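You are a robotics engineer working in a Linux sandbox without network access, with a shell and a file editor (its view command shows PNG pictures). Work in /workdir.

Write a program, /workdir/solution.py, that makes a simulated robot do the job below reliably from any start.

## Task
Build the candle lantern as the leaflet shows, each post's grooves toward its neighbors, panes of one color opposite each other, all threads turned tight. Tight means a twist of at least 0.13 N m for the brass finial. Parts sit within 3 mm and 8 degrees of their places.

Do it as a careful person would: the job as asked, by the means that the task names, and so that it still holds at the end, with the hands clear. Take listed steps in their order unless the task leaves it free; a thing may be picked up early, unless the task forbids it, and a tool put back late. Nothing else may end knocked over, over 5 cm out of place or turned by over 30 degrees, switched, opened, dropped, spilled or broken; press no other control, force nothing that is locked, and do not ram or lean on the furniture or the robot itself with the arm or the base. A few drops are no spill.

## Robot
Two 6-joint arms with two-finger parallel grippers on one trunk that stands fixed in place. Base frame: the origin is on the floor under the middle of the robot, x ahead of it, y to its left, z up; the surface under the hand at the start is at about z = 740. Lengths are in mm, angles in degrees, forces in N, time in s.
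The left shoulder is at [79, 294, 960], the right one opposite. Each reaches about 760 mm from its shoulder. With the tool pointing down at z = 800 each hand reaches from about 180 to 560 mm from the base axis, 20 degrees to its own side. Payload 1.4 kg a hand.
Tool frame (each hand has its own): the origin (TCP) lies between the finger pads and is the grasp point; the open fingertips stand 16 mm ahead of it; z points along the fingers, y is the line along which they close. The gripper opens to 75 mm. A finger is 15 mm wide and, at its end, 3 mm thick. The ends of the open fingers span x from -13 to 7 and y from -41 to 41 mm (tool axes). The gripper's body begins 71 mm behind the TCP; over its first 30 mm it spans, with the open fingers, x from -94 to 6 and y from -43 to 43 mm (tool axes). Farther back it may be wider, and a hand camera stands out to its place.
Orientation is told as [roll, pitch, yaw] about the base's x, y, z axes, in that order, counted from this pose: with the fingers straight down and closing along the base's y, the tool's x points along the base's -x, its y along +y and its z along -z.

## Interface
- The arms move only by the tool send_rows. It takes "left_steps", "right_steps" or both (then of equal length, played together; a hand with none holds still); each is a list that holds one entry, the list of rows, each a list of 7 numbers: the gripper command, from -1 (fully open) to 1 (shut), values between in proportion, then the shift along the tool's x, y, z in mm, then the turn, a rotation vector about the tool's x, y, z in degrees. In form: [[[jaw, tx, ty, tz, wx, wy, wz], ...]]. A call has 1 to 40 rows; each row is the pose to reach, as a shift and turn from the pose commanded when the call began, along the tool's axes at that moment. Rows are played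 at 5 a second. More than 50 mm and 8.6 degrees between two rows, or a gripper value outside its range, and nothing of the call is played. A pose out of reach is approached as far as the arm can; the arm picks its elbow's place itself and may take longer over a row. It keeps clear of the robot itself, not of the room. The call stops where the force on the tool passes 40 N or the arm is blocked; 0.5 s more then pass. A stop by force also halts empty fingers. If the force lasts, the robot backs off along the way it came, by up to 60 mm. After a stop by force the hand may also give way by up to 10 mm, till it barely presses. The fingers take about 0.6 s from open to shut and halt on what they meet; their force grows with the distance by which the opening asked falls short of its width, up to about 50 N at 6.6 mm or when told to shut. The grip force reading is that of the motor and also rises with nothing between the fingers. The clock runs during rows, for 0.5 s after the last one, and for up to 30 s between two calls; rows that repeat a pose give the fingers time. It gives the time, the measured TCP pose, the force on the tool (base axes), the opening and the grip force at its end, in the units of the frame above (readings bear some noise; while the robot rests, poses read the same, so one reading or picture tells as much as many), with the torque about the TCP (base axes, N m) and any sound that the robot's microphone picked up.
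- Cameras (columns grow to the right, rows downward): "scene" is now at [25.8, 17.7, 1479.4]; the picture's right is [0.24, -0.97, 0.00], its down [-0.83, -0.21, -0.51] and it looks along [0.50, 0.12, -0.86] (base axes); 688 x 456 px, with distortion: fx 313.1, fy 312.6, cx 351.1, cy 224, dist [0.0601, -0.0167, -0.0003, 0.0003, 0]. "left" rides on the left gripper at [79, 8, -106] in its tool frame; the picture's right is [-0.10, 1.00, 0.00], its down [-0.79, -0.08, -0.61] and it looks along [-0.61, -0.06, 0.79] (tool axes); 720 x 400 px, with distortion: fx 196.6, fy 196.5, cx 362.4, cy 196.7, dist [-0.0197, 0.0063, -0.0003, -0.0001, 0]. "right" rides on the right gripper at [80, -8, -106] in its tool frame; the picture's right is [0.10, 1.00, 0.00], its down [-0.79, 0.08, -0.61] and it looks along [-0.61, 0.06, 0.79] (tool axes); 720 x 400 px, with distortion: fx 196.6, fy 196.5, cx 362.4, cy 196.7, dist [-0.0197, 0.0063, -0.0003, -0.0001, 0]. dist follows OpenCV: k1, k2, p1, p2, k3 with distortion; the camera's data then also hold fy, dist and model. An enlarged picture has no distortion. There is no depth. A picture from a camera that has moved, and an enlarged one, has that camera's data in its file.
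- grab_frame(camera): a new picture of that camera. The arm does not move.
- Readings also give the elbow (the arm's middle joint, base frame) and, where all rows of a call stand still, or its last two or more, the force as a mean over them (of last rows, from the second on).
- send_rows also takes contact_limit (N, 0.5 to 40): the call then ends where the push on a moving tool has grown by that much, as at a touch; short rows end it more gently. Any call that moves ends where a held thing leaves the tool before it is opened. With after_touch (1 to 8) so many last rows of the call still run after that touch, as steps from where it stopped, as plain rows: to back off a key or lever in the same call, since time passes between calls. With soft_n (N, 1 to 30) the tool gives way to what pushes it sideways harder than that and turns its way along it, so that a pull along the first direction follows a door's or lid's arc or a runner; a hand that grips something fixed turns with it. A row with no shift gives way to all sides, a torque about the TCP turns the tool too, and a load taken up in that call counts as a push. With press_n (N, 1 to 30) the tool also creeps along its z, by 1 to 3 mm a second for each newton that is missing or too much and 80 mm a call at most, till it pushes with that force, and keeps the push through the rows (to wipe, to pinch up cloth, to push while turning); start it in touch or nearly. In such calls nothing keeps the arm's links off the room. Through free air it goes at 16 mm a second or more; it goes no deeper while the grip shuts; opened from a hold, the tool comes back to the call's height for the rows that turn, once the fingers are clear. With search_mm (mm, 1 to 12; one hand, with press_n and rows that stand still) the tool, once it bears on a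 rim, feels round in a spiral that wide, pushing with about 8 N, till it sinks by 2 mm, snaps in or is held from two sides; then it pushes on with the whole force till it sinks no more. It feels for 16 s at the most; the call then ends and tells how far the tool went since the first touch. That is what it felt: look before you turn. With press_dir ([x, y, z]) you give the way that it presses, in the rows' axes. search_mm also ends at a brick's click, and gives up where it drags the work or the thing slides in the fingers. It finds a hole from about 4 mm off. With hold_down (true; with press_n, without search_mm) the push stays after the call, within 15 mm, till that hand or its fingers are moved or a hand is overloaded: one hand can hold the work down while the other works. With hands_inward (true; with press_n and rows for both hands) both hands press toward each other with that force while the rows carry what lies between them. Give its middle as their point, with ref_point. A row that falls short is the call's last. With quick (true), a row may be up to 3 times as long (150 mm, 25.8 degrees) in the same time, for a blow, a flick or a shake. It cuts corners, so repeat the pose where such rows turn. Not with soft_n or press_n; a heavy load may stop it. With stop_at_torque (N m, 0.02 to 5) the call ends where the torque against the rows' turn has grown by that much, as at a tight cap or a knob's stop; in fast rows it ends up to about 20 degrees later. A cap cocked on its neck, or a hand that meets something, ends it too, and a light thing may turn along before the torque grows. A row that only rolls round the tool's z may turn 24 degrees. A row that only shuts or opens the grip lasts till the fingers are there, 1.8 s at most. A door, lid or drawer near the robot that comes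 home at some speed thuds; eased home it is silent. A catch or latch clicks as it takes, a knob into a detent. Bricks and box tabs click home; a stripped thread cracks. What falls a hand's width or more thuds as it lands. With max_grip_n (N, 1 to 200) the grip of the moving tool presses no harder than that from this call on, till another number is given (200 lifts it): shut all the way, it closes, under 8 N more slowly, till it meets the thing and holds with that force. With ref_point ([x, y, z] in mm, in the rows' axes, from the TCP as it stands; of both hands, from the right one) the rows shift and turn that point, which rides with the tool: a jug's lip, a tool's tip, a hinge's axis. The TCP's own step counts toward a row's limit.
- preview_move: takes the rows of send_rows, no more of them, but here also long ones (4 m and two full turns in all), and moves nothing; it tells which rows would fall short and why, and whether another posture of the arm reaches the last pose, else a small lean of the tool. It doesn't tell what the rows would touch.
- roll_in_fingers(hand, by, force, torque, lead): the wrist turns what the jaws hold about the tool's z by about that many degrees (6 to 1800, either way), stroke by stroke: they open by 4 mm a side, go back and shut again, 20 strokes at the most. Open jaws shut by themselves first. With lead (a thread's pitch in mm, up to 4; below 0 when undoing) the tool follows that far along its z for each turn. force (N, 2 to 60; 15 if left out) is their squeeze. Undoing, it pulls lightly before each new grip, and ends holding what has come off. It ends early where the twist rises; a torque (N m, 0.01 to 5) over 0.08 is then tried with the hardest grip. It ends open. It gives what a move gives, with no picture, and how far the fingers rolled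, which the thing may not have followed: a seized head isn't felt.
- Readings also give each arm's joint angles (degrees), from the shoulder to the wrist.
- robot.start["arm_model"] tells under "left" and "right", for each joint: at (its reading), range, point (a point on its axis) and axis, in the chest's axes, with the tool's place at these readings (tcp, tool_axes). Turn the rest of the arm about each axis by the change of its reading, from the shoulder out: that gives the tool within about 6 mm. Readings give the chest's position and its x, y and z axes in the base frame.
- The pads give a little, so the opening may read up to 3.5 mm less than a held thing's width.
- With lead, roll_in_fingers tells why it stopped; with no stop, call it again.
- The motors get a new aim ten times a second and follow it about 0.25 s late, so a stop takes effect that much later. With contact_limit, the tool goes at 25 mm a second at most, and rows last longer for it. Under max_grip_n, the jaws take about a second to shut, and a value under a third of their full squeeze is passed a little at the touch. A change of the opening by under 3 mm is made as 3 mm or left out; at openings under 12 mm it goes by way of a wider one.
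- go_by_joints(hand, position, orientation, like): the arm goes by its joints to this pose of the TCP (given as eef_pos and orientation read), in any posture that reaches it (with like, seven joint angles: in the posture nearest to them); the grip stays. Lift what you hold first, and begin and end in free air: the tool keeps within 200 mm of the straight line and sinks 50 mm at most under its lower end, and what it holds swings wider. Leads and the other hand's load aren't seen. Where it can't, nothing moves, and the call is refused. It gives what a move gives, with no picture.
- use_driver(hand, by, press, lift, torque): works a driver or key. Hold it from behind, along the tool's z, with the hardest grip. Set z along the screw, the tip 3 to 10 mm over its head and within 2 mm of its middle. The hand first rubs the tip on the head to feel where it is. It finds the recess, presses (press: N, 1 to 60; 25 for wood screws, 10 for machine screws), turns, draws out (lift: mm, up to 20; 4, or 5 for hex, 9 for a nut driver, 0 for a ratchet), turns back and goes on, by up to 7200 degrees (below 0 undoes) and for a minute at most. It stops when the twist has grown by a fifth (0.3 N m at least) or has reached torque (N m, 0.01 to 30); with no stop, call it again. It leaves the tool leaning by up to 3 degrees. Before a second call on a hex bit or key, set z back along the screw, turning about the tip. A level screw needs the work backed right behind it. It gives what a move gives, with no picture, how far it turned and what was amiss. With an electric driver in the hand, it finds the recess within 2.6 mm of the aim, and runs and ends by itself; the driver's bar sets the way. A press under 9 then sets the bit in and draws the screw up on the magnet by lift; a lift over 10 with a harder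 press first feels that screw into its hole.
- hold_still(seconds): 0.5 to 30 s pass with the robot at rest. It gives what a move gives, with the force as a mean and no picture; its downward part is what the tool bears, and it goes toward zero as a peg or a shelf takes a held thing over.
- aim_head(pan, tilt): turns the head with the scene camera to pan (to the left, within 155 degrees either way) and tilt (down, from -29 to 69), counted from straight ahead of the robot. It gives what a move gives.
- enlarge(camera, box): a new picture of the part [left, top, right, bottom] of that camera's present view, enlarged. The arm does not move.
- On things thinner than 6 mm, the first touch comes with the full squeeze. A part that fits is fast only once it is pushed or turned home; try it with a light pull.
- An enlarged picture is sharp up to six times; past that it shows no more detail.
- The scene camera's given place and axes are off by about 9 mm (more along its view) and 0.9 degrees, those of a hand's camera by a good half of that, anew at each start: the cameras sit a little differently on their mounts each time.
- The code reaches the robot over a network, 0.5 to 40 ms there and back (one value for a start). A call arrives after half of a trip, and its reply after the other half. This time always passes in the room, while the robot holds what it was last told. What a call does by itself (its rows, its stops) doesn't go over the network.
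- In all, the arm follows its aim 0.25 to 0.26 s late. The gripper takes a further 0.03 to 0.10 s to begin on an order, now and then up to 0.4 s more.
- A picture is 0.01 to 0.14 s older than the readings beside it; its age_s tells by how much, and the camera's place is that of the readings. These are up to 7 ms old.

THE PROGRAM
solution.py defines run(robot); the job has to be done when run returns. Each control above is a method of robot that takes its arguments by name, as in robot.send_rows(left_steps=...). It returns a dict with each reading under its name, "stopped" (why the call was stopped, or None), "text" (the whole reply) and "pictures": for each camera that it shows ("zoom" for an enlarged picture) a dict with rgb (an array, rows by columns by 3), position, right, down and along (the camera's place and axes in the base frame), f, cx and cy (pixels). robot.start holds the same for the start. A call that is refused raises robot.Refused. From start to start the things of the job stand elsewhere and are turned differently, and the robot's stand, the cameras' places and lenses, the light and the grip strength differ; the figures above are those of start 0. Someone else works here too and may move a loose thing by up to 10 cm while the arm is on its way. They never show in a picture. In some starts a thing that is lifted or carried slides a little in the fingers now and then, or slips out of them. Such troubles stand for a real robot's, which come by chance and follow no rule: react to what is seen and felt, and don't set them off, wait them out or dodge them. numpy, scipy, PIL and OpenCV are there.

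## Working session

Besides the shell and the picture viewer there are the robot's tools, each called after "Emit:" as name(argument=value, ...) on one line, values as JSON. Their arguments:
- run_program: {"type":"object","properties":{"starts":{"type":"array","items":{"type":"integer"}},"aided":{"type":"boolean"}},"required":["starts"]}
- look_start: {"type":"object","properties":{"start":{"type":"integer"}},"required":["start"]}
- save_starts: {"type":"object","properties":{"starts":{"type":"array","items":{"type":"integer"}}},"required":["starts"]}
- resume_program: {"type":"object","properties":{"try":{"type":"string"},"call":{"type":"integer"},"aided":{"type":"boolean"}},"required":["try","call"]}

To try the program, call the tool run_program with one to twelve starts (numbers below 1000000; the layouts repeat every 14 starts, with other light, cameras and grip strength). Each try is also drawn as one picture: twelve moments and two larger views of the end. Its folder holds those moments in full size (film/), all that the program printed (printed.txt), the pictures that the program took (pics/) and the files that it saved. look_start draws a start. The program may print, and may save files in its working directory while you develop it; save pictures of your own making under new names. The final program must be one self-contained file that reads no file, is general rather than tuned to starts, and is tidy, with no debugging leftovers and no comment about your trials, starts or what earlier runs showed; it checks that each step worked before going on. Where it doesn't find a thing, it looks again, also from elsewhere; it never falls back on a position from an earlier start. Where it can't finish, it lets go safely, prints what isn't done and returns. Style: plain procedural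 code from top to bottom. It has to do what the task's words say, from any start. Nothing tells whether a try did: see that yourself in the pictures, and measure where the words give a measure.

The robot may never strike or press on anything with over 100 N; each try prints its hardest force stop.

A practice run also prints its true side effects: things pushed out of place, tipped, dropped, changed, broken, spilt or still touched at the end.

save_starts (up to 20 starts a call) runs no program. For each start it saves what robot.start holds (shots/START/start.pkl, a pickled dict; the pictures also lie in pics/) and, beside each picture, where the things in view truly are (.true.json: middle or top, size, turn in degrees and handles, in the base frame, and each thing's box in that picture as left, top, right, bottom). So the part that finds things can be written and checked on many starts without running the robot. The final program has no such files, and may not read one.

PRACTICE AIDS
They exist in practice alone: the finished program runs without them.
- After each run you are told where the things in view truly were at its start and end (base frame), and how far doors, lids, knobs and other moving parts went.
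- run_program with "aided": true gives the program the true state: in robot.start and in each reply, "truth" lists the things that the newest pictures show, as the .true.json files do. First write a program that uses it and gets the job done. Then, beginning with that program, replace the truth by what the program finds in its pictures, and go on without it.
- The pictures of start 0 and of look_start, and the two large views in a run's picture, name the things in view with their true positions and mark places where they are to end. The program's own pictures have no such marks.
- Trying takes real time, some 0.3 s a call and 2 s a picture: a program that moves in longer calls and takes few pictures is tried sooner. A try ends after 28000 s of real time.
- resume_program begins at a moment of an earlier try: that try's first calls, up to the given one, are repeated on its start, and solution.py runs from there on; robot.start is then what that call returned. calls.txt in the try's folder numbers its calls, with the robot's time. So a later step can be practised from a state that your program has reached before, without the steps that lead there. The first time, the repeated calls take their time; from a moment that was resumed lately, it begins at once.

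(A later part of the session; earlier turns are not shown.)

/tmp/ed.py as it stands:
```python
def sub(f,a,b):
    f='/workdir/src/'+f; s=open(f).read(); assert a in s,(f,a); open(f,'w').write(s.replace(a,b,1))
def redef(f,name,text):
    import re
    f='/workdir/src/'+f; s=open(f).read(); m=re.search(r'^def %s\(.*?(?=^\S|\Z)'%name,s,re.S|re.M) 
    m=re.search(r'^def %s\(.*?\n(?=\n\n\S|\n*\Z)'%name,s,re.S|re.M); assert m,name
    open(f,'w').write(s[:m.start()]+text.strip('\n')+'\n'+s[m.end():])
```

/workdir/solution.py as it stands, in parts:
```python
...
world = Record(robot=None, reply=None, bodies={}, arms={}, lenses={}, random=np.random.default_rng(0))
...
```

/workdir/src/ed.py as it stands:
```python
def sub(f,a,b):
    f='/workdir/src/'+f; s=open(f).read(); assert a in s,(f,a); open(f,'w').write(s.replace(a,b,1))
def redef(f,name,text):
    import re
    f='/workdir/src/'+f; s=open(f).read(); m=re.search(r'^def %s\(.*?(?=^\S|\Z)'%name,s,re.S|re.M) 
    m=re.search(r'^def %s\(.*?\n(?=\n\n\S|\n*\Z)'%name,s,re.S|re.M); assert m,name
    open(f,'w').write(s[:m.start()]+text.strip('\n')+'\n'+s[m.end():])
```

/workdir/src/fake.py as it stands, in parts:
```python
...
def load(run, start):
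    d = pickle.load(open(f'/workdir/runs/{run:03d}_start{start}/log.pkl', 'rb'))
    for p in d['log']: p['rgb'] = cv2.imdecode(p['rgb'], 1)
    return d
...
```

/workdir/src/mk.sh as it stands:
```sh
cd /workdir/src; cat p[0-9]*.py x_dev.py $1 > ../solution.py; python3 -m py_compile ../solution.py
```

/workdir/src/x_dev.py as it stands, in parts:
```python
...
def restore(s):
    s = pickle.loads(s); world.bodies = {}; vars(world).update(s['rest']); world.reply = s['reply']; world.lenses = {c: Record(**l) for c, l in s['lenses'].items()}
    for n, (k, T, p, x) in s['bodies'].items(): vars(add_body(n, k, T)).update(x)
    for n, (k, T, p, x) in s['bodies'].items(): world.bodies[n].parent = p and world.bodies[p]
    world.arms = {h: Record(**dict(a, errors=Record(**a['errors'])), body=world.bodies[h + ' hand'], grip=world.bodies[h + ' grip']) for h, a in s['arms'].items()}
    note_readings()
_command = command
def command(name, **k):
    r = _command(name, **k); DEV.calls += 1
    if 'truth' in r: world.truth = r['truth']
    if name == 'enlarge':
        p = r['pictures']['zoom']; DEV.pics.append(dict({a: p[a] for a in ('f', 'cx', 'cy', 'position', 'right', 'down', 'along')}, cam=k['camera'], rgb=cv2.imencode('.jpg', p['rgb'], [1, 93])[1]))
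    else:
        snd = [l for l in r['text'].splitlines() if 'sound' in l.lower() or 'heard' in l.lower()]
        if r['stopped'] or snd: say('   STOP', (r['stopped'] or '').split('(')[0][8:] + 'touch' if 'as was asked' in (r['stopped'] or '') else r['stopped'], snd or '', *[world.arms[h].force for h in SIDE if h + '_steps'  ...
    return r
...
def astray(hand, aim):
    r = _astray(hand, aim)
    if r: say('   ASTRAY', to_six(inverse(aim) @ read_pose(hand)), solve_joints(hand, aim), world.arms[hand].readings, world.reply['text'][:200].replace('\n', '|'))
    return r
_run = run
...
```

Emit:
run_program(starts=[42,44,47,43,45,48])

```text
start 42: the program ran to its end; ended at 1042 s after 829 calls; force stops 0; side effects: none; picture: runs/016_start42/film.png
truly, at the start (base frame, mm): lantern base middle [500.0, 213.0, 820.0], turned -87.0 degrees; grooved post middle [552.0, 37.0, 814.0], turned -85.0 degrees; grooved post middle [556.0, -13.0, 814.0], turned -85.0 degrees; grooved post middle [561.0, -62.0, 814.0], turned -85.0 degrees; grooved post middle [565.0, -112.0, 814.0], turned -85.0 degrees; candle cup middle [604.0, 373.0, 749.0], turned -162.0 degrees; pillar candle middle [349.0, 234.0, 774.0], turned 71.0 degrees; pink pane middle [370.0, 373.0, 808.0], turned -53.0 degrees; teal pane middle [442.0, 427.0, 808.0], turned -53.0 degrees; pink pane middle [410.0, 403.0, 808.0], turned -53.0 degrees; teal pane middle [482.0, 456.0, 808.0], turned -53.0 degrees; top frame middle [356.0, -18.0, 745.0], turned -120.0 degrees; brass finial middle [415.0, -203.0, 752.0], turned -11.0 degrees; brass finial middle [615.0, 93.0, 752.0], turned 78.0 degrees; brass finial middle [497.0, -207.0, 752.0], turned 117.0 degrees; brass finial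 middle [669.0, -161.0, 752.0], turned -103.0 degrees
truly, at the end (base frame, mm): lantern base middle [326.0, 6.0, 820.0], turned -91.0 degrees; grooved post middle [277.0, 57.0, 818.0], turned -91.0 degrees; grooved post middle [376.0, 56.0, 818.0], turned 179.0 degrees; grooved post middle [275.0, -44.0, 818.0], turned -1.0 degrees; grooved post middle [375.0, -45.0, 818.0], turned 88.0 degrees; pillar candle middle [327.0, 6.0, 794.0], turned -20.0 degrees; pink pane middle [276.0, 6.0, 820.0], turned -91.0 degrees; teal pane middle [327.0, 57.0, 820.0], turned -1.0 degrees; pink pane middle [376.0, 6.0, 820.0], turned -91.0 degrees; teal pane middle [325.0, -44.0, 820.0], turned -1.0 degrees; top frame middle [326.0, 6.0, 885.0], turned 179.0 degrees; brass finial middle [375.0, -45.0, 907.0], turned 34.0 degrees; brass finial middle [277.0, 57.0, 907.0], turned 51.0 degrees; brass finial middle [377.0, 55.0, 907.0], turned 106.0 degrees; brass finial middle [275.0, -43.0, 907.0], turned -113.0 degrees
Trying again: the finial 3 slipped out of the fingers

start 44: the program ran to its end; ended at 247 s after 181 calls; force stops 0; side effects: lantern cup is still touched; picture: runs/016_start44/film.png
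truly, at the start (base frame, mm): lantern base middle [549.0, 161.0, 820.0], turned 162.0 degrees; grooved post middle [492.0, -31.0, 814.0], turned -76.0 degrees; grooved post middle [504.0, -80.0, 814.0], turned -76.0 degrees; grooved post middle [516.0, -128.0, 814.0], turned -76.0 degrees; grooved post middle [529.0, -177.0, 814.0], turned -76.0 degrees; candle cup middle [402.0, 99.0, 749.0], turned -118.0 degrees; pillar candle middle [617.0, -24.0, 774.0], turned -141.0 degrees; pink pane middle [279.0, 323.0, 808.0], turned -86.0 degrees; teal pane middle [369.0, 330.0, 808.0], turned -86.0 degrees; pink pane middle [329.0, 327.0, 808.0], turned -86.0 degrees; teal pane middle [419.0, 333.0, 808.0], turned -86.0 degrees; top frame middle [378.0, -382.0, 745.0], turned -92.0 degrees; brass finial middle [528.0, -282.0, 752.0], turned 38.0 degrees; brass finial middle [356.0, -205.0, 752.0], turned -63.0 degrees; brass finial middle [368.0, 7.0, 752.0], turned -160.0 degrees; brass finial middle [670.0, -237.0, 752.0], turned -174.0 degrees
truly, at the end (base frame, mm): lantern base middle [326.0, -28.0, 820.0], turned 89.0 degrees; grooved post middle [492.0, -31.0, 814.0], turned -76.0 degrees; grooved post middle [504.0, -80.0, 814.0], turned -76.0 degrees; grooved post middle [516.0, -128.0, 814.0], turned -76.0 degrees; grooved post middle [529.0, -177.0, 814.0], turned -76.0 degrees; candle cup middle [80.0, 570.0, 1042.0], turned -48.0 degrees; pillar candle middle [617.0, -24.0, 774.0], turned -141.0 degrees; pink pane middle [279.0, 323.0, 808.0], turned -86.0 degrees; teal pane middle [369.0, 330.0, 808.0], turned -86.0 degrees; pink pane middle [329.0, 327.0, 808.0], turned -86.0 degrees; teal pane middle [419.0, 333.0, 808.0], turned -86.0 degrees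; top frame middle [378.0, -382.0, 745.0], turned -92.0 degrees; brass finial middle [528.0, -282.0, 752.0], turned 38.0 degrees; brass finial middle [356.0, -205.0, 752.0], turned -63.0 degrees; brass finial middle [290.0, 105.0, 752.0], turned -40.0 degrees; brass finial middle [670.0, -237.0, 752.0], turned -174.0 degrees
Trying again: the right arm was stopped: it fell short
CRASH Refused('row 1 steps farther than a row can; nothing moved')

start 47: the program ran to its end; ended at 190 s after 144 calls; force stops 0; side effects: none; picture: runs/016_start47/film.png
truly, at the start (base frame, mm): lantern base middle [539.0, 126.0, 820.0], turned -104.0 degrees; grooved post middle [578.0, -19.0, 814.0], turned -120.0 degrees; grooved post middle [553.0, -62.0, 814.0], turned -120.0 degrees; grooved post middle [527.0, -105.0, 814.0], turned -120.0 degrees; grooved post middle [502.0, -149.0, 814.0], turned -120.0 degrees; candle cup middle [452.0, 261.0, 749.0], turned 74.0 degrees; pillar candle middle [291.0, 350.0, 774.0], turned 137.0 degrees; pink pane middle [409.0, 468.0, 808.0], turned -115.0 degrees; teal pane middle [490.0, 431.0, 808.0], turned -115.0 degrees; pink pane middle [454.0, 447.0, 808.0], turned -115.0 degrees; teal pane middle [536.0, 410.0, 808.0], turned -115.0 degrees; top frame middle [364.0, -27.0, 745.0], turned 3.0 degrees; brass finial middle [400.0, 184.0, 752.0], turned 15.0 degrees; brass finial middle [309.0, 89.0, 752.0], turned 23.0 degrees; brass finial middle [349.0, -143.0, 752.0], turned 25.0 degrees; brass finial middle [475.0, -306.0, 752.0], turned 155.0 degrees
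truly, at the end (base frame, mm): lantern base middle [317.0, -20.0, 820.0], turned -180.0 degrees; grooved post middle [578.0, -19.0, 814.0], turned -120.0 degrees; grooved post middle [553.0, -62.0, 814.0], turned -120.0 degrees; grooved post middle [527.0, -105.0, 814.0], turned -120.0 degrees; grooved post middle [502.0, -149.0, 814.0], turned -120.0 degrees; candle cup middle [452.0, 261.0, 749.0], turned 74.0 degrees; pillar candle middle [291.0, 350.0, 774.0], turned 137.0 degrees; pink pane middle [409.0, 468.0, 808.0], turned -115.0 degrees; teal pane middle [490.0, 431.0, 808.0], turned -115.0 degrees; pink pane middle [454.0, 447.0, 808.0], turned -115.0 degrees; teal pane middle [536.0, 410.0, 808.0], turned -115.0 degrees; top frame middle [543.0, -449.0, 745.0], turned -27.0 degrees; brass finial middle [400.0, 184.0, 752.0], turned 15.0 degrees; brass finial middle [309.0, 89.0, 752.0], turned 23.0 degrees; brass finial middle [349.0, -143.0, 752.0], turned 25.0 degrees; brass finial middle [475.0, -306.0, 752.0], turned 155.0 degrees
Trying again: the left arm was stopped: it fell short
CRASH Trouble('the left arm was stopped: it fell short')

start 43: the program ran to its end; ended at 218 s after 157 calls; force stops 0; side effects: lantern cup is still touched; picture: runs/016_start43/film.png
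truly, at the start (base frame, mm): lantern base middle [401.0, 233.0, 820.0], turned -101.0 degrees; grooved post middle [513.0, 48.0, 814.0], turned -91.0 degrees; grooved post middle [513.0, -2.0, 814.0], turned -91.0 degrees; grooved post middle [512.0, -52.0, 814.0], turned -91.0 degrees; grooved post middle [512.0, -102.0, 814.0], turned -91.0 degrees; candle cup middle [355.0, 416.0, 749.0], turned 167.0 degrees; pillar candle middle [551.0, 306.0, 774.0], turned -147.0 degrees; pink pane middle [436.0, 419.0, 808.0], turned -77.0 degrees; teal pane middle [524.0, 440.0, 808.0], turned -77.0 degrees; pink pane middle [485.0, 430.0, 808.0], turned -77.0 degrees; teal pane middle [572.0, 451.0, 808.0], turned -77.0 degrees; top frame middle [297.0, 17.0, 745.0], turned 29.0 degrees; brass finial middle [580.0, -179.0, 752.0], turned -103.0 degrees; brass finial middle [219.0, 195.0, 752.0], turned -147.0 degrees; brass finial middle [548.0, 149.0, 752.0], turned 161.0 degrees; brass finial middle [365.0, -193.0, 752.0], turned -101.0 degrees
truly, at the end (base frame, mm): lantern base middle [306.0, 14.0, 820.0], turned -179.0 degrees; grooved post middle [513.0, 48.0, 814.0], turned -91.0 degrees; grooved post middle [513.0, -2.0, 814.0], turned -91.0 degrees; grooved post middle [512.0, -52.0, 814.0], turned -91.0 degrees; grooved post middle [512.0, -102.0, 814.0], turned -91.0 degrees; candle cup middle [73.0, 592.0, 1037.0], turned -123.0 degrees; pillar candle middle [551.0, 306.0, 774.0], turned -147.0 degrees; pink pane middle [436.0, 419.0, 808.0], turned -77.0 degrees; teal pane middle [524.0, 440.0, 808.0], turned -77.0 degrees; pink pane middle [485.0, 430.0, 808.0], turned -77.0 degrees; teal pane middle [572.0, 451.0, 808.0], turned -77.0 degrees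; top frame middle [476.0, -335.0, 745.0], turned -31.0 degrees; brass finial middle [580.0, -179.0, 752.0], turned -103.0 degrees; brass finial middle [219.0, 195.0, 752.0], turned -147.0 degrees; brass finial middle [548.0, 149.0, 752.0], turned 161.0 degrees; brass finial middle [365.0, -193.0, 752.0], turned -101.0 degrees
Trying again: the right arm was stopped: it fell short
CRASH Refused('row 1 steps farther than a row can; nothing moved')

start 45: the program ran to its end; ended at 163 s after 123 calls; force stops 0; side effects: none; picture: runs/016_start45/film.png
truly, at the start (base frame, mm): lantern base middle [509.0, 213.0, 820.0], turned -77.0 degrees; grooved post middle [548.0, 8.0, 814.0], turned -88.0 degrees; grooved post middle [550.0, -42.0, 814.0], turned -88.0 degrees; grooved post middle [552.0, -92.0, 814.0], turned -88.0 degrees; grooved post middle [554.0, -142.0, 814.0], turned -88.0 degrees; candle cup middle [292.0, 303.0, 749.0], turned -80.0 degrees; pillar candle middle [336.0, 212.0, 774.0], turned 8.0 degrees; pink pane middle [466.0, 407.0, 808.0], turned -79.0 degrees; teal pane middle [554.0, 424.0, 808.0], turned -79.0 degrees; pink pane middle [515.0, 416.0, 808.0], turned -79.0 degrees; teal pane middle [603.0, 434.0, 808.0], turned -79.0 degrees; top frame middle [415.0, -46.0, 745.0], turned -90.0 degrees; brass finial middle [297.0, -108.0, 752.0], turned 146.0 degrees; brass finial middle [622.0, -32.0, 752.0], turned 122.0 degrees; brass finial middle [280.0, 67.0, 752.0], turned -166.0 degrees; brass finial middle [459.0, -191.0, 752.0], turned -170.0 degrees
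truly, at the end (base frame, mm): lantern base middle [509.0, 213.0, 820.0], turned -77.0 degrees; grooved post middle [548.0, 8.0, 814.0], turned -88.0 degrees; grooved post middle [550.0, -42.0, 814.0], turned -88.0 degrees; grooved post middle [552.0, -92.0, 814.0], turned -88.0 degrees; grooved post middle [554.0, -142.0, 814.0], turned -88.0 degrees; candle cup middle [292.0, 303.0, 749.0], turned -80.0 degrees; pillar candle middle [336.0, 212.0, 774.0], turned 8.0 degrees; pink pane middle [466.0, 407.0, 808.0], turned -79.0 degrees; teal pane middle [554.0, 424.0, 808.0], turned -79.0 degrees; pink pane middle [515.0, 416.0, 808.0], turned -79.0 degrees; teal pane middle [603.0, 434.0, 808.0], turned -79.0 degrees; top frame middle [358.0, -341.0, 745.0], turned 150.0 degrees; brass finial middle [297.0, -108.0, 752.0], turned 146.0 degrees; brass finial middle [622.0, -32.0, 752.0], turned 122.0 degrees; brass finial middle [280.0, 67.0, 752.0], turned -166.0 degrees; brass finial middle [459.0, -191.0, 752.0], turned -170.0 degrees
Trying again: something is in the way of the fingers at the finial 0
CRASH Trouble('the left arm was stopped: it fell short')

start 48: the program ran to its end; ended at 237 s after 181 calls; force stops 0; side effects: lantern cup is still touched; picture: runs/016_start48/film.png
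truly, at the start (base frame, mm): lantern base middle [385.0, 245.0, 820.0], turned -3.0 degrees; grooved post middle [545.0, -7.0, 814.0], turned -93.0 degrees; grooved post middle [542.0, -57.0, 814.0], turned -93.0 degrees; grooved post middle [540.0, -107.0, 814.0], turned -93.0 degrees; grooved post middle [537.0, -157.0, 814.0], turned -93.0 degrees; candle cup middle [540.0, 168.0, 749.0], turned 8.0 degrees; pillar candle middle [520.0, 303.0, 774.0], turned 137.0 degrees; pink pane middle [356.0, 421.0, 808.0], turned -58.0 degrees; teal pane middle [432.0, 469.0, 808.0], turned -58.0 degrees; pink pane middle [398.0, 448.0, 808.0], turned -58.0 degrees; teal pane middle [474.0, 496.0, 808.0], turned -58.0 degrees; top frame middle [380.0, 42.0, 745.0], turned -119.0 degrees; brass finial middle [471.0, -175.0, 752.0], turned -176.0 degrees; brass finial middle [393.0, -123.0, 752.0], turned -155.0 degrees; brass finial middle [640.0, -149.0, 752.0], turned -151.0 degrees; brass finial middle [537.0, -299.0, 752.0], turned 43.0 degrees
truly, at the end (base frame, mm): lantern base middle [336.0, 2.0, 820.0], turned -90.0 degrees; grooved post middle [545.0, -7.0, 814.0], turned -93.0 degrees; grooved post middle [542.0, -57.0, 814.0], turned -93.0 degrees; grooved post middle [540.0, -107.0, 814.0], turned -93.0 degrees; grooved post middle [537.0, -157.0, 814.0], turned -93.0 degrees; candle cup middle [100.0, 578.0, 1042.0], turned 77.0 degrees; pillar candle middle [520.0, 303.0, 774.0], turned 137.0 degrees; pink pane middle [356.0, 421.0, 808.0], turned -58.0 degrees; teal pane middle [432.0, 469.0, 808.0], turned -58.0 degrees; pink pane middle [398.0, 448.0, 808.0], turned -58.0 degrees; teal pane middle [474.0, 496.0, 808.0], turned -58.0 degrees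; top frame middle [356.0, -312.0, 745.0], turned 92.0 degrees; brass finial middle [471.0, -175.0, 752.0], turned -176.0 degrees; brass finial middle [393.0, -123.0, 752.0], turned -155.0 degrees; brass finial middle [640.0, -149.0, 752.0], turned -151.0 degrees; brass finial middle [537.0, -299.0, 752.0], turned 43.0 degrees
Trying again: the frame is not where it was
Trying again: the right arm was stopped: it fell short
CRASH Refused('row 1 steps farther than a row can; nothing moved')
```

```bash
cd /workdir/runs; for s in 43 45 47 48; do echo == $s; grep -v 'find \|calibrate' 016_start$s/trace.txt | grep -B4 -A3 'ASTRAY' | cut -c1-250 | head -16; done
```

```text
== 43
 143  186s   look l n2 cup 0.79/383 drift 1.1/0.3 off 1.5 at [ 365.8  401.2  740.     0.    -0.  -150. ]
 145  188s   feel_way left 0.0 [-0.7 -0.7  1. ]
 146  189s   feel_way left 0.0 [ 0.3 -0.1  0.2]
 148  192s   take width 49.6
 151  202s    ASTRAY [-58.  -34.   30.8  11.5   4.2   5.2] [ 64.7  -5.  156.   10.3 136.6  75.2] [ 43.7  -7.3 149.4  17.5 129.5  64.7] clock: 202.2|left_eef_pos: [299.9, 17.4, 936.0]|left_orientation: [-4.1, -25.1, -57.5]|left_force: [-0.8, 0.2, -1.9
 152  203s    ASTRAY [-57.5 -33.5  30.6  11.4   4.2   5.2] [ 64.7  -5.  156.   10.3 136.6  75.2] [ 43.8  -7.3 149.5  17.4 129.5  64.8] clock: 203.2|left_eef_pos: [299.9, 17.4, 936.0]|left_orientation: [-4.1, -25.2, -57.5]|left_force: [-0.6, 0.1, -1.4
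 152  203s   follow TROUBLE the right arm was stopped: it fell short
 152  203s   watch TROUBLE the right arm was stopped: it fell short
 152  203s   carry TROUBLE the right arm was stopped: it fell short
 152  203s regroup
 154  210s    ASTRAY [-60.6 -29.3  33.9  11.4   3.9   5.3] [ 43.7 -13.6 143.6  29.5 129.5  64.7] [ 25.5  -6.7 132.6  35.4 125.5  57.6] clock: 209.6|left_eef_pos: [304.1, 17.4, 974.8]|left_orientation: [-5.3, -24.8, -56.8]|left_force: [-0.3, 0.8, -1.4
 155  211s    ASTRAY [-60.6 -29.3  34.   11.4   3.9   5.3] [ 43.7 -13.6 143.6  29.5 129.5  64.7] [ 25.5  -6.7 132.6  35.4 125.5  57.5] clock: 210.6|left_eef_pos: [304.2, 17.4, 974.8]|left_orientation: [-5.3, -24.8, -56.8]|left_force: [-0.9, 0.7, -1.8
 156  218s CRASH Traceback (most recent call last):
  File "solution.py", line 1705, in persist
    if not step(*arguments):
== 45
 105  137s   feel_way left 1.7 [-0.9 -0.3 -0.1]
 110  140s   look r n2 frame 0.92/700 drift 0.5/0.2 off 0.4 at [ 366.2 -331.8  740.     0.    -0.   150.5]
 110  140s carry finial 0 left tilt 15 cost 2.8 to [270. 142. 740.   0.   0. 120.] real 152
 116  152s   look l n2 finial 0 0.56/165 drift 1.1/0.0 off 0.5 at [ 280.9   75.4  740.    -0.     0.  -150. ]
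 118  153s    ASTRAY [ -3.4   1.4 -15.3   0.1   0.1  -0. ] [ 48.4  26.2 124.8  20.9 104.2  62.5] [ 48.4  23.2 124.6  24.  104.1  62.5] clock: 153.3|left_eef_pos: [274.7, 62.5, 781.6]|left_orientation: [-0.9, -16.2, 15.3]|left_force: [-1.0, 0.5, -0.3]
 119  154s    ASTRAY [ -3.4   1.4 -15.3   0.1   0.1  -0. ] [ 48.4  26.2 124.8  20.9 104.2  62.5] [ 48.4  23.2 124.6  24.  104.1  62.5] clock: 154.3|left_eef_pos: [274.7, 62.5, 781.6]|left_orientation: [-0.9, -16.2, 15.3]|left_force: [0.5, 0.6, -0.2]|
 119  154s   feel_way left 15.7 [ 0.5  0.6 -0.2]
 119  154s   take TROUBLE something is in the way of the fingers at the finial 0
 119  154s   carry TROUBLE something is in the way of the fingers at the finial 0
 119  154s regroup
 120  157s    ASTRAY [ -3.9   1.2 -13.4  -0.1   0.    0.1] [ 48.3  17.4 121.4  33.  104.1  62.4] [ 48.2  15.5 120.2  36.2 104.1  62.3] clock: 157.1|left_eef_pos: [274.7, 64.1, 835.6]|left_orientation: [-0.8, -16.2, 15.2]|left_force: [0.9, -1.5, -0.8]
 121  158s    ASTRAY [ -3.9   1.2 -13.4  -0.1   0.    0.1] [ 48.3  17.4 121.4  33.  104.1  62.4] [ 48.2  15.5 120.2  36.2 104.1  62.3] clock: 158.1|left_eef_pos: [274.7, 64.1, 835.6]|left_orientation: [-0.8, -16.2, 15.2]|left_force: [0.3, 0.7, -0.2]|
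 122  162s    ASTRAY [ -9.5   0.7 -10.7   0.1   0.   -0.1] [-84.1 -17.9 105.4  61.3  91.7   0.6] [-84.3 -16.4 101.   64.3  91.5   0.5] clock: 162.4|left_eef_pos: [82.7, 569.5, 1067.2]|left_orientation: [1.2, -31.1, 84.9]|left_force: [0.2, -0.1, -1.7]
 123  163s    ASTRAY [ -9.8   0.7 -10.8   0.   -0.1  -0.1] [-84.1 -17.9 105.4  61.3  91.7   0.6] [-84.3 -16.4 101.   64.2  91.6   0.5] clock: 163.4|left_eef_pos: [82.7, 569.7, 1067.4]|left_orientation: [1.3, -31.2, 84.9]|left_force: [0.0, 0.2, 0.5]|l
 123  163s   follow TROUBLE the left arm was stopped: it fell short
 123  163s   travel TROUBLE the left arm was stopped: it fell short
== 47
 133  173s   feel_way left 6.7 [ 0.1  0.2 -2.4]
 138  177s   look l n2 base 0.88/972 drift 0.8/0.2 off 0.5 at [ 311.2  -23.1  740.     0.    -0.  -179.8]
 138  177s persist fit_parts 
 138  177s carry cup left tilt 25 cost 2.0 to [ 0.  0. 16.  0.  0. 15.] real 178
 140  181s    ASTRAY [ -0.6   1.5 -12.5  -1.3   1.5   0. ] [  2.2  35.1 105.7  27.4  73.4 -39.2] [  2.5  33.5 104.9  30.1  75.4 -39.1] clock: 181.0|left_eef_pos: [447.2, 268.2, 792.5]|left_orientation: [-4.0, -18.1, -42.4]|left_force: [-1.7, -0.1, -0
 141  182s    ASTRAY [ -0.8   1.9 -12.4  -1.2   1.6   0.2] [  2.2  35.1 105.7  27.4  73.4 -39.2] [  2.5  33.7 104.6  30.3  75.4 -39.3] clock: 182.0|left_eef_pos: [447.6, 268.3, 792.5]|left_orientation: [-4.0, -18.0, -42.6]|left_force: [-0.5, 0.2, -0.
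 141  182s   follow TROUBLE the left arm was stopped: it fell short
 141  182s   travel TROUBLE the left arm was stopped: it fell short
 141  182s   take TROUBLE the left arm was stopped: it fell short
 141  182s   carry TROUBLE the left arm was stopped: it fell short
 141  182s regroup
 143  189s    ASTRAY [ -0.9   1.2 -16.7  -0.2  -1.6   0.3] [-77.7 -15.  104.5  67.7  94.3   7. ] [-77.3 -16.7 102.4  70.1  94.9   7. ] clock: 189.2|left_eef_pos: [104.7, 538.9, 1054.2]|left_orientation: [1.7, -24.7, 85.0]|left_force: [0.5, -0.1, -0.3
 144  190s    ASTRAY [ -0.9   1.3 -16.7  -0.2  -1.6   0.4] [-77.7 -15.  104.5  67.7  94.3   7. ] [-77.4 -16.7 102.4  70.1  94.8   6.9] clock: 190.2|left_eef_pos: [104.6, 538.9, 1054.2]|left_orientation: [1.7, -24.7, 84.9]|left_force: [0.6, -0.4, -1.1
 144  190s   follow TROUBLE the left arm was stopped: it fell short
 144  190s   travel TROUBLE the left arm was stopped: it fell short
 144  190s   resurvey TROUBLE the left arm was stopped: it fell short
== 48
 167  204s   look l n2 cup 0.86/353 drift 1.5/0.3 off 1.8 at [ 528.2  168.6  740.     0.    -0.  -150. ]
 169  206s   feel_way left 0.0 [-1.1  0.1 -0.4]
 170  207s   feel_way left 0.0 [0.4 0.  1.5]
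 172  210s   take width 49.2
 175  221s    ASTRAY [ 35.9 -62.4 -18.    3.5   5.3  -7.4] [ 71.5  -8.3 157.9 -13.   97.8  -8. ] [ 57.4 -14.2 160.1  -6.2  93.2 -25.5] clock: 221.0|left_eef_pos: [329.7, -0.8, 938.3]|left_orientation: [-1.6, -25.7, -56.4]|left_force: [0.2, -0.7, -1.0
 176  222s    ASTRAY [ 35.8 -62.3 -18.1   3.5   5.3  -7.4] [ 71.5  -8.3 157.9 -13.   97.8  -8. ] [ 57.4 -14.2 160.1  -6.2  93.2 -25.5] clock: 222.0|left_eef_pos: [329.7, -0.8, 938.3]|left_orientation: [-1.6, -25.7, -56.4]|left_force: [1.5, -0.6, -0.5
 176  222s   follow TROUBLE the right arm was stopped: it fell short
 176  222s   watch TROUBLE the right arm was stopped: it fell short
 176  222s   carry TROUBLE the right arm was stopped: it fell short
 176  222s regroup
 178  228s    ASTRAY [ 30.9 -57.4 -16.6   3.6   5.4  -7.5] [ 57.3 -22.7 153.9   8.5  93.2 -25.6] [ 44.1 -24.6 151.5  14.9  90.8 -43.2] clock: 228.1|left_eef_pos: [331.4, 1.0, 978.3]|left_orientation: [-2.1, -25.0, -56.0]|left_force: [0.2, -1.0, -1.1]
 179  229s    ASTRAY [ 30.8 -57.5 -16.6   3.6   5.4  -7.5] [ 57.3 -22.7 153.9   8.5  93.2 -25.6] [ 44.1 -24.5 151.4  14.9  90.8 -43.2] clock: 229.1|left_eef_pos: [331.4, 1.0, 978.3]|left_orientation: [-2.1, -25.0, -56.0]|left_force: [-1.0, 0.8, -1.7]
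 180  237s CRASH Traceback (most recent call last):
  File "solution.py", line 1705, in persist
    if not step(*arguments):
```

```bash
cd /workdir/runs; grep -v 'find \|calibrate\|feel_way\|STOP' 016_start42/trace.txt | awk '/carry/{if(n)print "   looks",n, last; n=0; print} /look/{n++; last=$0} /TROUBLE|regroup/{print}' | cut -c1-150; grep -B8 -A12 'slipped' 016_start42/trace.txt | head -40 | cut -c1-190
```

```text
  88  119s carry frame right tilt 10 cost 3.6 to [ 372.  -380.   740.     0.     0.    89.8] real 130
   looks 3  110  150s   look r n2 frame 0.93/679 drift 1.5/0.1 off 0.3 at [ 369.8 -379.4  740.     0.     0.    89.7]
 110  150s carry base left tilt 20 cost 0.1 to [330.   0. 740.  -0.  -0. -90.] real 154
   looks 4  138  187s   look l n2 base 0.94/987 drift 1.3/0.2 off 0.7 at [332.9   2.1 740.    0.   -0.  -90.5]
 138  187s carry cup left tilt 25 cost 2.2 to [  0.   0.  16.   0.   0. -45.] real 186
   looks 8  192  244s   look l n3 base 0.91/1070 cup 0.89/205 drift 1.8/0.1 off 0.9 at [ -0.4   0.6  15.8   0.2   0.9 -45. ]
 192  244s carry candle left tilt 30 cost 0.3 to [   0.    0.   19.   -0.   -0. -150.] real 241
   looks 7  242  300s   look l n3 base 0.93/937 candle 0.94/155 drift 1.8/0.2 off 1.2 at [   0.4    1.4   19.5    0.3    0.2 -149.7]
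 242  300s carry post 2 right tilt 25 cost 0.2 to [ 50. -50.  15.   0.   0.  90.] real 292
   looks 6  282  354s   look r n2 base 0.96/661 post 2 0.77/380 drift 1.6/0.1 off 0.6 at [ 50.2 -49.7  15.4   0.1  -0.2  87.1]
 282  354s carry post 0 left tilt 30 cost 0.4 to [-50. -50.  15.   0.   0.   0.] real 345
   looks 6  327  409s   look l n3 base 0.93/705 post 0 0.78/318 drift 1.1/0.2 off 0.5 at [-50.6 -49.6  15.7   0.1   0.    0.5]
 327  409s carry post 1 left tilt 40 cost 0.5 to [-50.  50.  15.  -0.  -0. -90.] real 400
   looks 7  372  466s   look l n2 base 0.89/331 post 1 0.79/458 drift 1.2/0.2 off 0.3 at [-50.   50.6  15.7   0.1   0.1 -89.8]
 372  466s carry post 3 right tilt 35 cost 3.4 to [50. 50. 15.  0.  0. 90.] real 457
   looks 6  412  519s   look r n2 base 0.79/197 post 3 0.78/393 drift 0.8/0.1 off 0.4 at [49.5 50.4 15.6  0.3 -0.1 88.3]
 412  519s carry post 3 left tilt 20 cost 0.0 to [ 50.  50.  15.   0.   0. 180.] real 510
   looks 3  433  549s   look l n2 base 0.89/342 post 3 0.76/410 drift 1.6/0.2 off 0.4 at [ 50.1  49.3  16.3   0.1  -0.1 179.3]
 433  549s carry pane 0 left tilt 25 cost 0.3 to [ -0. -50.  20.   0.   0.  -0.] real 537
   looks 6  477  600s   look l n3 base 0.87/391 pane 0 0.88/186 drift 1.3/0.2 off 0.5 at [  0.5 -49.9  20.5   0.1   0.    0.1]
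 477  600s carry pane 1 left tilt 30 cost 0.6 to [ 0. 50. 20.  0.  0.  0.] real 591
   looks 5  516  649s   look l n3 base 0.77/484 pane 1 0.91/188 drift 0.9/0.2 off 0.5 at [ 0.3 50.5 20.2  0.  -0.2 -0.1]
 516  649s carry pane 2 left tilt 30 cost 0.4 to [-50.   0.  20.   0.   0.  90.] real 644
   looks 5  555  700s   look l n3 base 0.83/344 pane 2 0.92/151 drift 1.0/0.3 off 1.1 at [-50.7  -0.1  20.9   0.1  -0.3  90.1]
 555  700s carry pane 3 left tilt 35 cost 0.7 to [50. -0. 20.  0.  0. 90.] real 696
   looks 5  594  753s   look l n3 base 0.91/237 pane 3 0.96/109 drift 1.2/0.2 off 0.6 at [50.4  1.3 20.2 -0.   0.1 90.2]
 594  753s carry frame right tilt 10 cost 1.2 to [  0.   0. 139.  -0.  -0. -90.] real 752
   looks 6  639  805s   look r n3 base 0.91/345 frame 0.94/915 drift 1.9/0.2 off 0.5 at [ -0.3   0.4 139.6  -0.1  -0.  -90.4]
 639  805s carry finial 0 right tilt 15 cost 1.9 to [ 50.   50.  154.5   0.    0.  -15. ] real 804
   looks 5  677  854s   look r n3 base 0.93/262 finial 0 0.77/229 drift 1.1/0.1 off 0.6 at [ 50.1  50.4 154.2   0.3  -0.3 -15.4]
 677  854s carry finial 2 right tilt 15 cost 1.8 to [-50.   50.  154.5   0.    0.  -75. ] real 856
   looks 5  715  899s   look r n3 base 0.91/201 finial 2 0.73/221 drift 1.4/0.2 off 0.4 at [-50.2  50.2 154.2  -0.    0.  -75.1]
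 715  899s carry finial 1 left tilt 25 cost 2.1 to [-50.  -50.  154.5  -0.   -0.  -90. ] real 905
   looks 7  765  953s   look l n3 base 0.85/209 finial 1 0.78/160 drift 1.2/0.4 off 0.5 at [-50.  -49.8 154.1   0.3  -0.7 -89.9]
 765  953s carry finial 3 right tilt 30 cost 2.4 to [ 50.  -50.  154.5   0.    0.  -75. ] real 971
   looks 1  771  964s   look r n2 finial 3 0.54/213 drift 0.4/0.0 off 0.5 at [ 676.1 -164.6  740.    -0.    -0.  -150. ]
 777  974s   carry TROUBLE the finial 3 slipped out of the fingers
 777  974s   carry TROUBLE the finial 3 slipped out of the fingers
 777  974s regroup
 790  984s carry finial 3 right tilt 30 cost 2.4 to [ 50.  -50.  154.5   0.    0.  -75. ] real 998
 765  953s   look l n3 base 0.85/209 finial 1 0.78/160 drift 1.2/0.4 off 0.5 at [-50.  -49.8 154.1   0.3  -0.7 -89.9]
 765  953s carry finial 3 right tilt 30 cost 2.4 to [ 50.  -50.  154.5   0.    0.  -75. ] real 971
 771  964s   look r n2 finial 3 0.54/213 drift 0.4/0.0 off 0.5 at [ 676.1 -164.6  740.    -0.    -0.  -150. ]
 773  966s   feel_way left 0.0 [ 1.1 -0.1  0. ]
 774  968s    STOP in row 4 touch  [-1.  -0.5  0.5]
 774  968s   feel_way left 1.1 [-1.  -0.5  0.5]
 776  971s   take width 20.2
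 777  974s    STOP stopped in row 6 (right hand): the held thing left the tool; the commanded pose is now the measured one  [-0.3 -0.4 -0.4]
 777  974s   carry TROUBLE the finial 3 slipped out of the fingers
 777  974s regroup
 790  984s   find finial 3 [ 677.4 -167.7  740. ] 0.87
 790  984s carry finial 3 right tilt 30 cost 2.4 to [ 50.  -50.  154.5   0.    0.  -75. ] real 998
 795  995s   look r n2 finial 3 0.65/207 drift 1.9/0.1 off 0.0 at [ 677.8 -167.9  740.     0.     0.  -150. ]
 797  997s   feel_way left 0.0 [0.6 0.1 1.6]
 798  999s   feel_way left 0.0 [-0.6  0.  -0.1]
 800 1002s   take width 20.2
 804 1015s   watch left dist 243 along 0.97
 808 1016s   look r n3 finial 3 0.64/106 base 0.97/245 drift 0.9/0.1 off 0.6 slide [-3.7  0.4  4.1  0.3  0.2  0.1] miss [-7.9  3.2 23.9  0.4 -1.1 -0. ]
 810 1020s   feel_way left 0.0 [-0.4  0.1  0.5]
 814 1021s   look r n3 finial 3 0.60/103 base 0.97/243 drift 1.0/0.2 off 0.4 slide [-4.2  0.6  4.7 -0.   3.6  0. ] miss [-0.5 -0.3  9.5 -1.5 -3.5  0. ]
 815 1023s   feel_way left 0.0 [ 0.   0.2 -1.5]
```

```bash
cd /workdir/runs; ls 016_start47; sed -n '132,144p' 016_start47/calls.txt | cut -c1-260; echo; sed -n '114,120p' 016_start45/calls.txt | cut -c1-260; grep -v 'find \|calibrate' 016_start47/trace.txt | head -24 | cut -c1-200
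```

```text
calls.txt
film
film.png
log.pkl
pics
printed.txt
solution.py
trace.txt
132 172.0 s send_rows
133 173.1 s send_rows
134 174.2 s send_rows
135 176.1 s send_rows
136 177.1 s hold_still
137 177.1 s enlarge
138 177.2 s enlarge
139 178.6 s send_rows
140 181.0 s send_rows
141 182.0 s hold_still
142 184.6 s send_rows
143 189.2 s send_rows
144 190.2 s hold_still

114 151.8 s hold_still
115 151.8 s enlarge
116 151.8 s enlarge
117 152.6 s send_rows
118 153.3 s send_rows
119 154.3 s hold_still
120 157.1 s send_rows
  88  108s persist stand_base 
  88  108s carry frame right tilt 10 cost 4.7 to [ 534.  -458.   740.    -0.    -0.  -117.8] real 122
  93  120s   look r n2 frame 0.94/680 drift 1.0/0.2 off 1.2 at [358.4 -30.4 740.    0.    0.  -87.7]
  95  121s   feel_way left 0.0 [-0.4  0.6  0.8]
  96  123s   feel_way left 0.0 [-0.3 -0.4 -0.2]
  98  125s   take width 31.4
 103  134s   look r n2 frame 0.93/660 drift 1.5/0.1 off 1.1 slide [-0.6  1.7  0.   0.2 -0.2  0.3] miss [-3.5  0.5 26.1  0.2  0.1 -0.4]
 104  135s   feel_way left 0.0 [ 0.7 -0.2 -0.8]
 105  137s    STOP in row 6 touch  [ 1.5 -0.6 -0.1]
 105  137s   feel_way left 3.2 [ 1.5 -0.6 -0.1]
 110  141s   look r n2 frame 0.91/608 drift 1.1/0.2 off 1.1 at [ 534.5 -454.8  740.     0.    -0.  -117.8]
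 110  141s carry base left tilt 30 cost 0.4 to [310. -30. 740.   0.   0. 180.] real 147
 116  152s   look l n2 base 0.95/815 drift 2.1/0.1 off 2.0 at [ 533.9  121.1  740.    -0.    -0.  -104.5]
 118  156s   feel_way left 0.0 [-0.3 -0.1  0.9]
 119  157s   feel_way left 0.0 [ 0.3 -0.5  1.4]
 121  159s   take width 4.2
 126  165s   look l n2 base 0.89/935 drift 0.5/0.1 off 2.9 slide [ 0.6  0.3  0.2 -0.8 -0.   0.2] miss [  1.5 -14.   63.7  -3.   -0.3   0.6]
 128  170s   feel_way left 0.0 [-0.8 -0.6 -3.4]
 131  170s   look l n2 base 0.87/929 drift 0.8/0.2 off 1.8 slide [ 0.6  0.5  0.  -0.8 -0.   0.2] miss [ 1.1 -8.4 10.8 -2.2 -0.3  0.2]
 132  172s   feel_way left 0.0 [ 0.   0.2 -2.2]
 133  173s    STOP in row 3 touch  [ 0.1  0.2 -2.4]
 133  173s   feel_way left 6.7 [ 0.1  0.2 -2.4]
 138  177s   look l n2 base 0.88/972 drift 0.8/0.2 off 0.5 at [ 311.2  -23.1  740.     0.    -0.  -179.8]
 138  177s persist fit_parts 
```

```bash
cd /workdir/src && cat > rs.sh <<'E'
# rs.sh run start call [exp.py] : build a solution.py that resumes from a logged state
cat > /tmp/e_resume.py <<P
def begin(robot):
    d = pickle.load(open('/workdir/runs/$(printf %03d $1)_start$2/log.pkl', 'rb')); world.robot = robot; restore(d['states'][$3]); DEV.calls = $3
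def prepare(): pass
P
[ -n "$4" ] && cat $4 >> /tmp/e_resume.py
sh mk.sh /tmp/e_resume.py
E
python3 - <<'E'
from ed import *
sub('x_dev.py',"world.reply['text'][:200].replace('\\n', '|'))","[l for l in world.reply['text'].splitlines() if not l.startswith(('left_', 'right_', 'clock', 'chest', 'head'))])")
sub('x_dev.py',"""def command(name, **k):
    r = _command(name, **k); DEV.calls += 1""","""def command(name, **k):
    r = _command(name, **k); DEV.calls += 1
    if DEV.calls > getattr(DEV, 'last_call', 1e9): raise KeyError('enough')""")
sub('x_dev.py',"""        snd = [l for l in r['text'].splitlines() if 'sound' in l.lower() or 'heard' in l.lower()]""","""        snd = [l for l in r['text'].splitlines() if not l.startswith(('left_', 'right_', 'clock', 'chest', 'head', 'stopped'))]""")
E
echo "DEV.last_call = 142" > /tmp/x.py; sh rs.sh 16 47 138 /tmp/x.py
```

```text
(no output)
```

Emit:
resume_program(try="016_start47", call=138)

```text
start 47: the program ran to its end; ended at 189 s after 5 calls; force stops 0; side effects: none; picture: runs/017_start47/film.png
truly, at the start (base frame, mm): lantern base middle [539.0, 126.0, 820.0], turned -104.0 degrees; grooved post middle [578.0, -19.0, 814.0], turned -120.0 degrees; grooved post middle [553.0, -62.0, 814.0], turned -120.0 degrees; grooved post middle [527.0, -105.0, 814.0], turned -120.0 degrees; grooved post middle [502.0, -149.0, 814.0], turned -120.0 degrees; candle cup middle [452.0, 261.0, 749.0], turned 74.0 degrees; pillar candle middle [291.0, 350.0, 774.0], turned 137.0 degrees; pink pane middle [409.0, 468.0, 808.0], turned -115.0 degrees; teal pane middle [490.0, 431.0, 808.0], turned -115.0 degrees; pink pane middle [454.0, 447.0, 808.0], turned -115.0 degrees; teal pane middle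 [536.0, 410.0, 808.0], turned -115.0 degrees; top frame middle [364.0, -27.0, 745.0], turned 3.0 degrees; brass finial middle [400.0, 184.0, 752.0], turned 15.0 degrees; brass finial middle [309.0, 89.0, 752.0], turned 23.0 degrees; brass finial middle [349.0, -143.0, 752.0], turned 25.0 degrees; brass finial middle [475.0, -306.0, 752.0], turned 155.0 degrees
truly, at the end (base frame, mm): lantern base middle [317.0, -20.0, 820.0], turned -180.0 degrees; grooved post middle [578.0, -19.0, 814.0], turned -120.0 degrees; grooved post middle [553.0, -62.0, 814.0], turned -120.0 degrees; grooved post middle [527.0, -105.0, 814.0], turned -120.0 degrees; grooved post middle [502.0, -149.0, 814.0], turned -120.0 degrees; candle cup middle [452.0, 261.0, 749.0], turned 74.0 degrees; pillar candle middle [291.0, 350.0, 774.0], turned 137.0 degrees; pink pane middle [409.0, 468.0, 808.0], turned -115.0 degrees; teal pane middle [490.0, 431.0, 808.0], turned -115.0 degrees; pink pane middle [454.0, 447.0, 808.0], turned -115.0 degrees; teal pane middle [536.0, 410.0, 808.0], turned -115.0 degrees; top frame middle [543.0, -449.0, 745.0], turned -27.0 degrees; brass finial middle [400.0, 184.0, 752.0], turned 15.0 degrees; brass finial middle [309.0, 89.0, 752.0], turned 23.0 degrees; brass finial middle [349.0, -143.0, 752.0], turned 25.0 degrees; brass finial middle [475.0, -306.0, 752.0], turned 155.0 degrees
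Trying again: the left arm was stopped: it fell short
CRASH KeyError('enough')
```

```bash
cd /workdir/runs; head -8 017_start47/trace.txt | cut -c1-900
```

```text
 138  177s persist stand_base 
 138  177s persist fit_parts 
 138  177s carry cup left tilt 25 cost 2.0 to [ 0.  0. 16.  0.  0. 15.] real 91
 139  179s    STOP None ["left joints allow a turn about the tool's z of: [110.0, -120.0]"] [ 0.2  0.  -0.4]
 140  181s    STOP None ["left joints allow a turn about the tool's z of: [80.0, -160.0]"] [-1.2 -0.3  0.4]
 140  181s    ASTRAY [ -0.6   2.1 -12.5  -1.4   1.6   0.1] [  2.2  35.1 105.7  27.4  73.4 -39.2] [  2.5  33.6 104.8  30.1  75.6 -39.2] ["left joints allow a turn about the tool's z of: [80.0, -160.0]"]
 141  182s    ASTRAY [ -0.7   2.1 -12.6  -1.4   1.6   0.1] [  2.2  35.1 105.7  27.4  73.4 -39.2] [  2.5  33.6 104.8  30.1  75.6 -39.2] []
 141  182s   follow TROUBLE the left arm was stopped: it fell short
```

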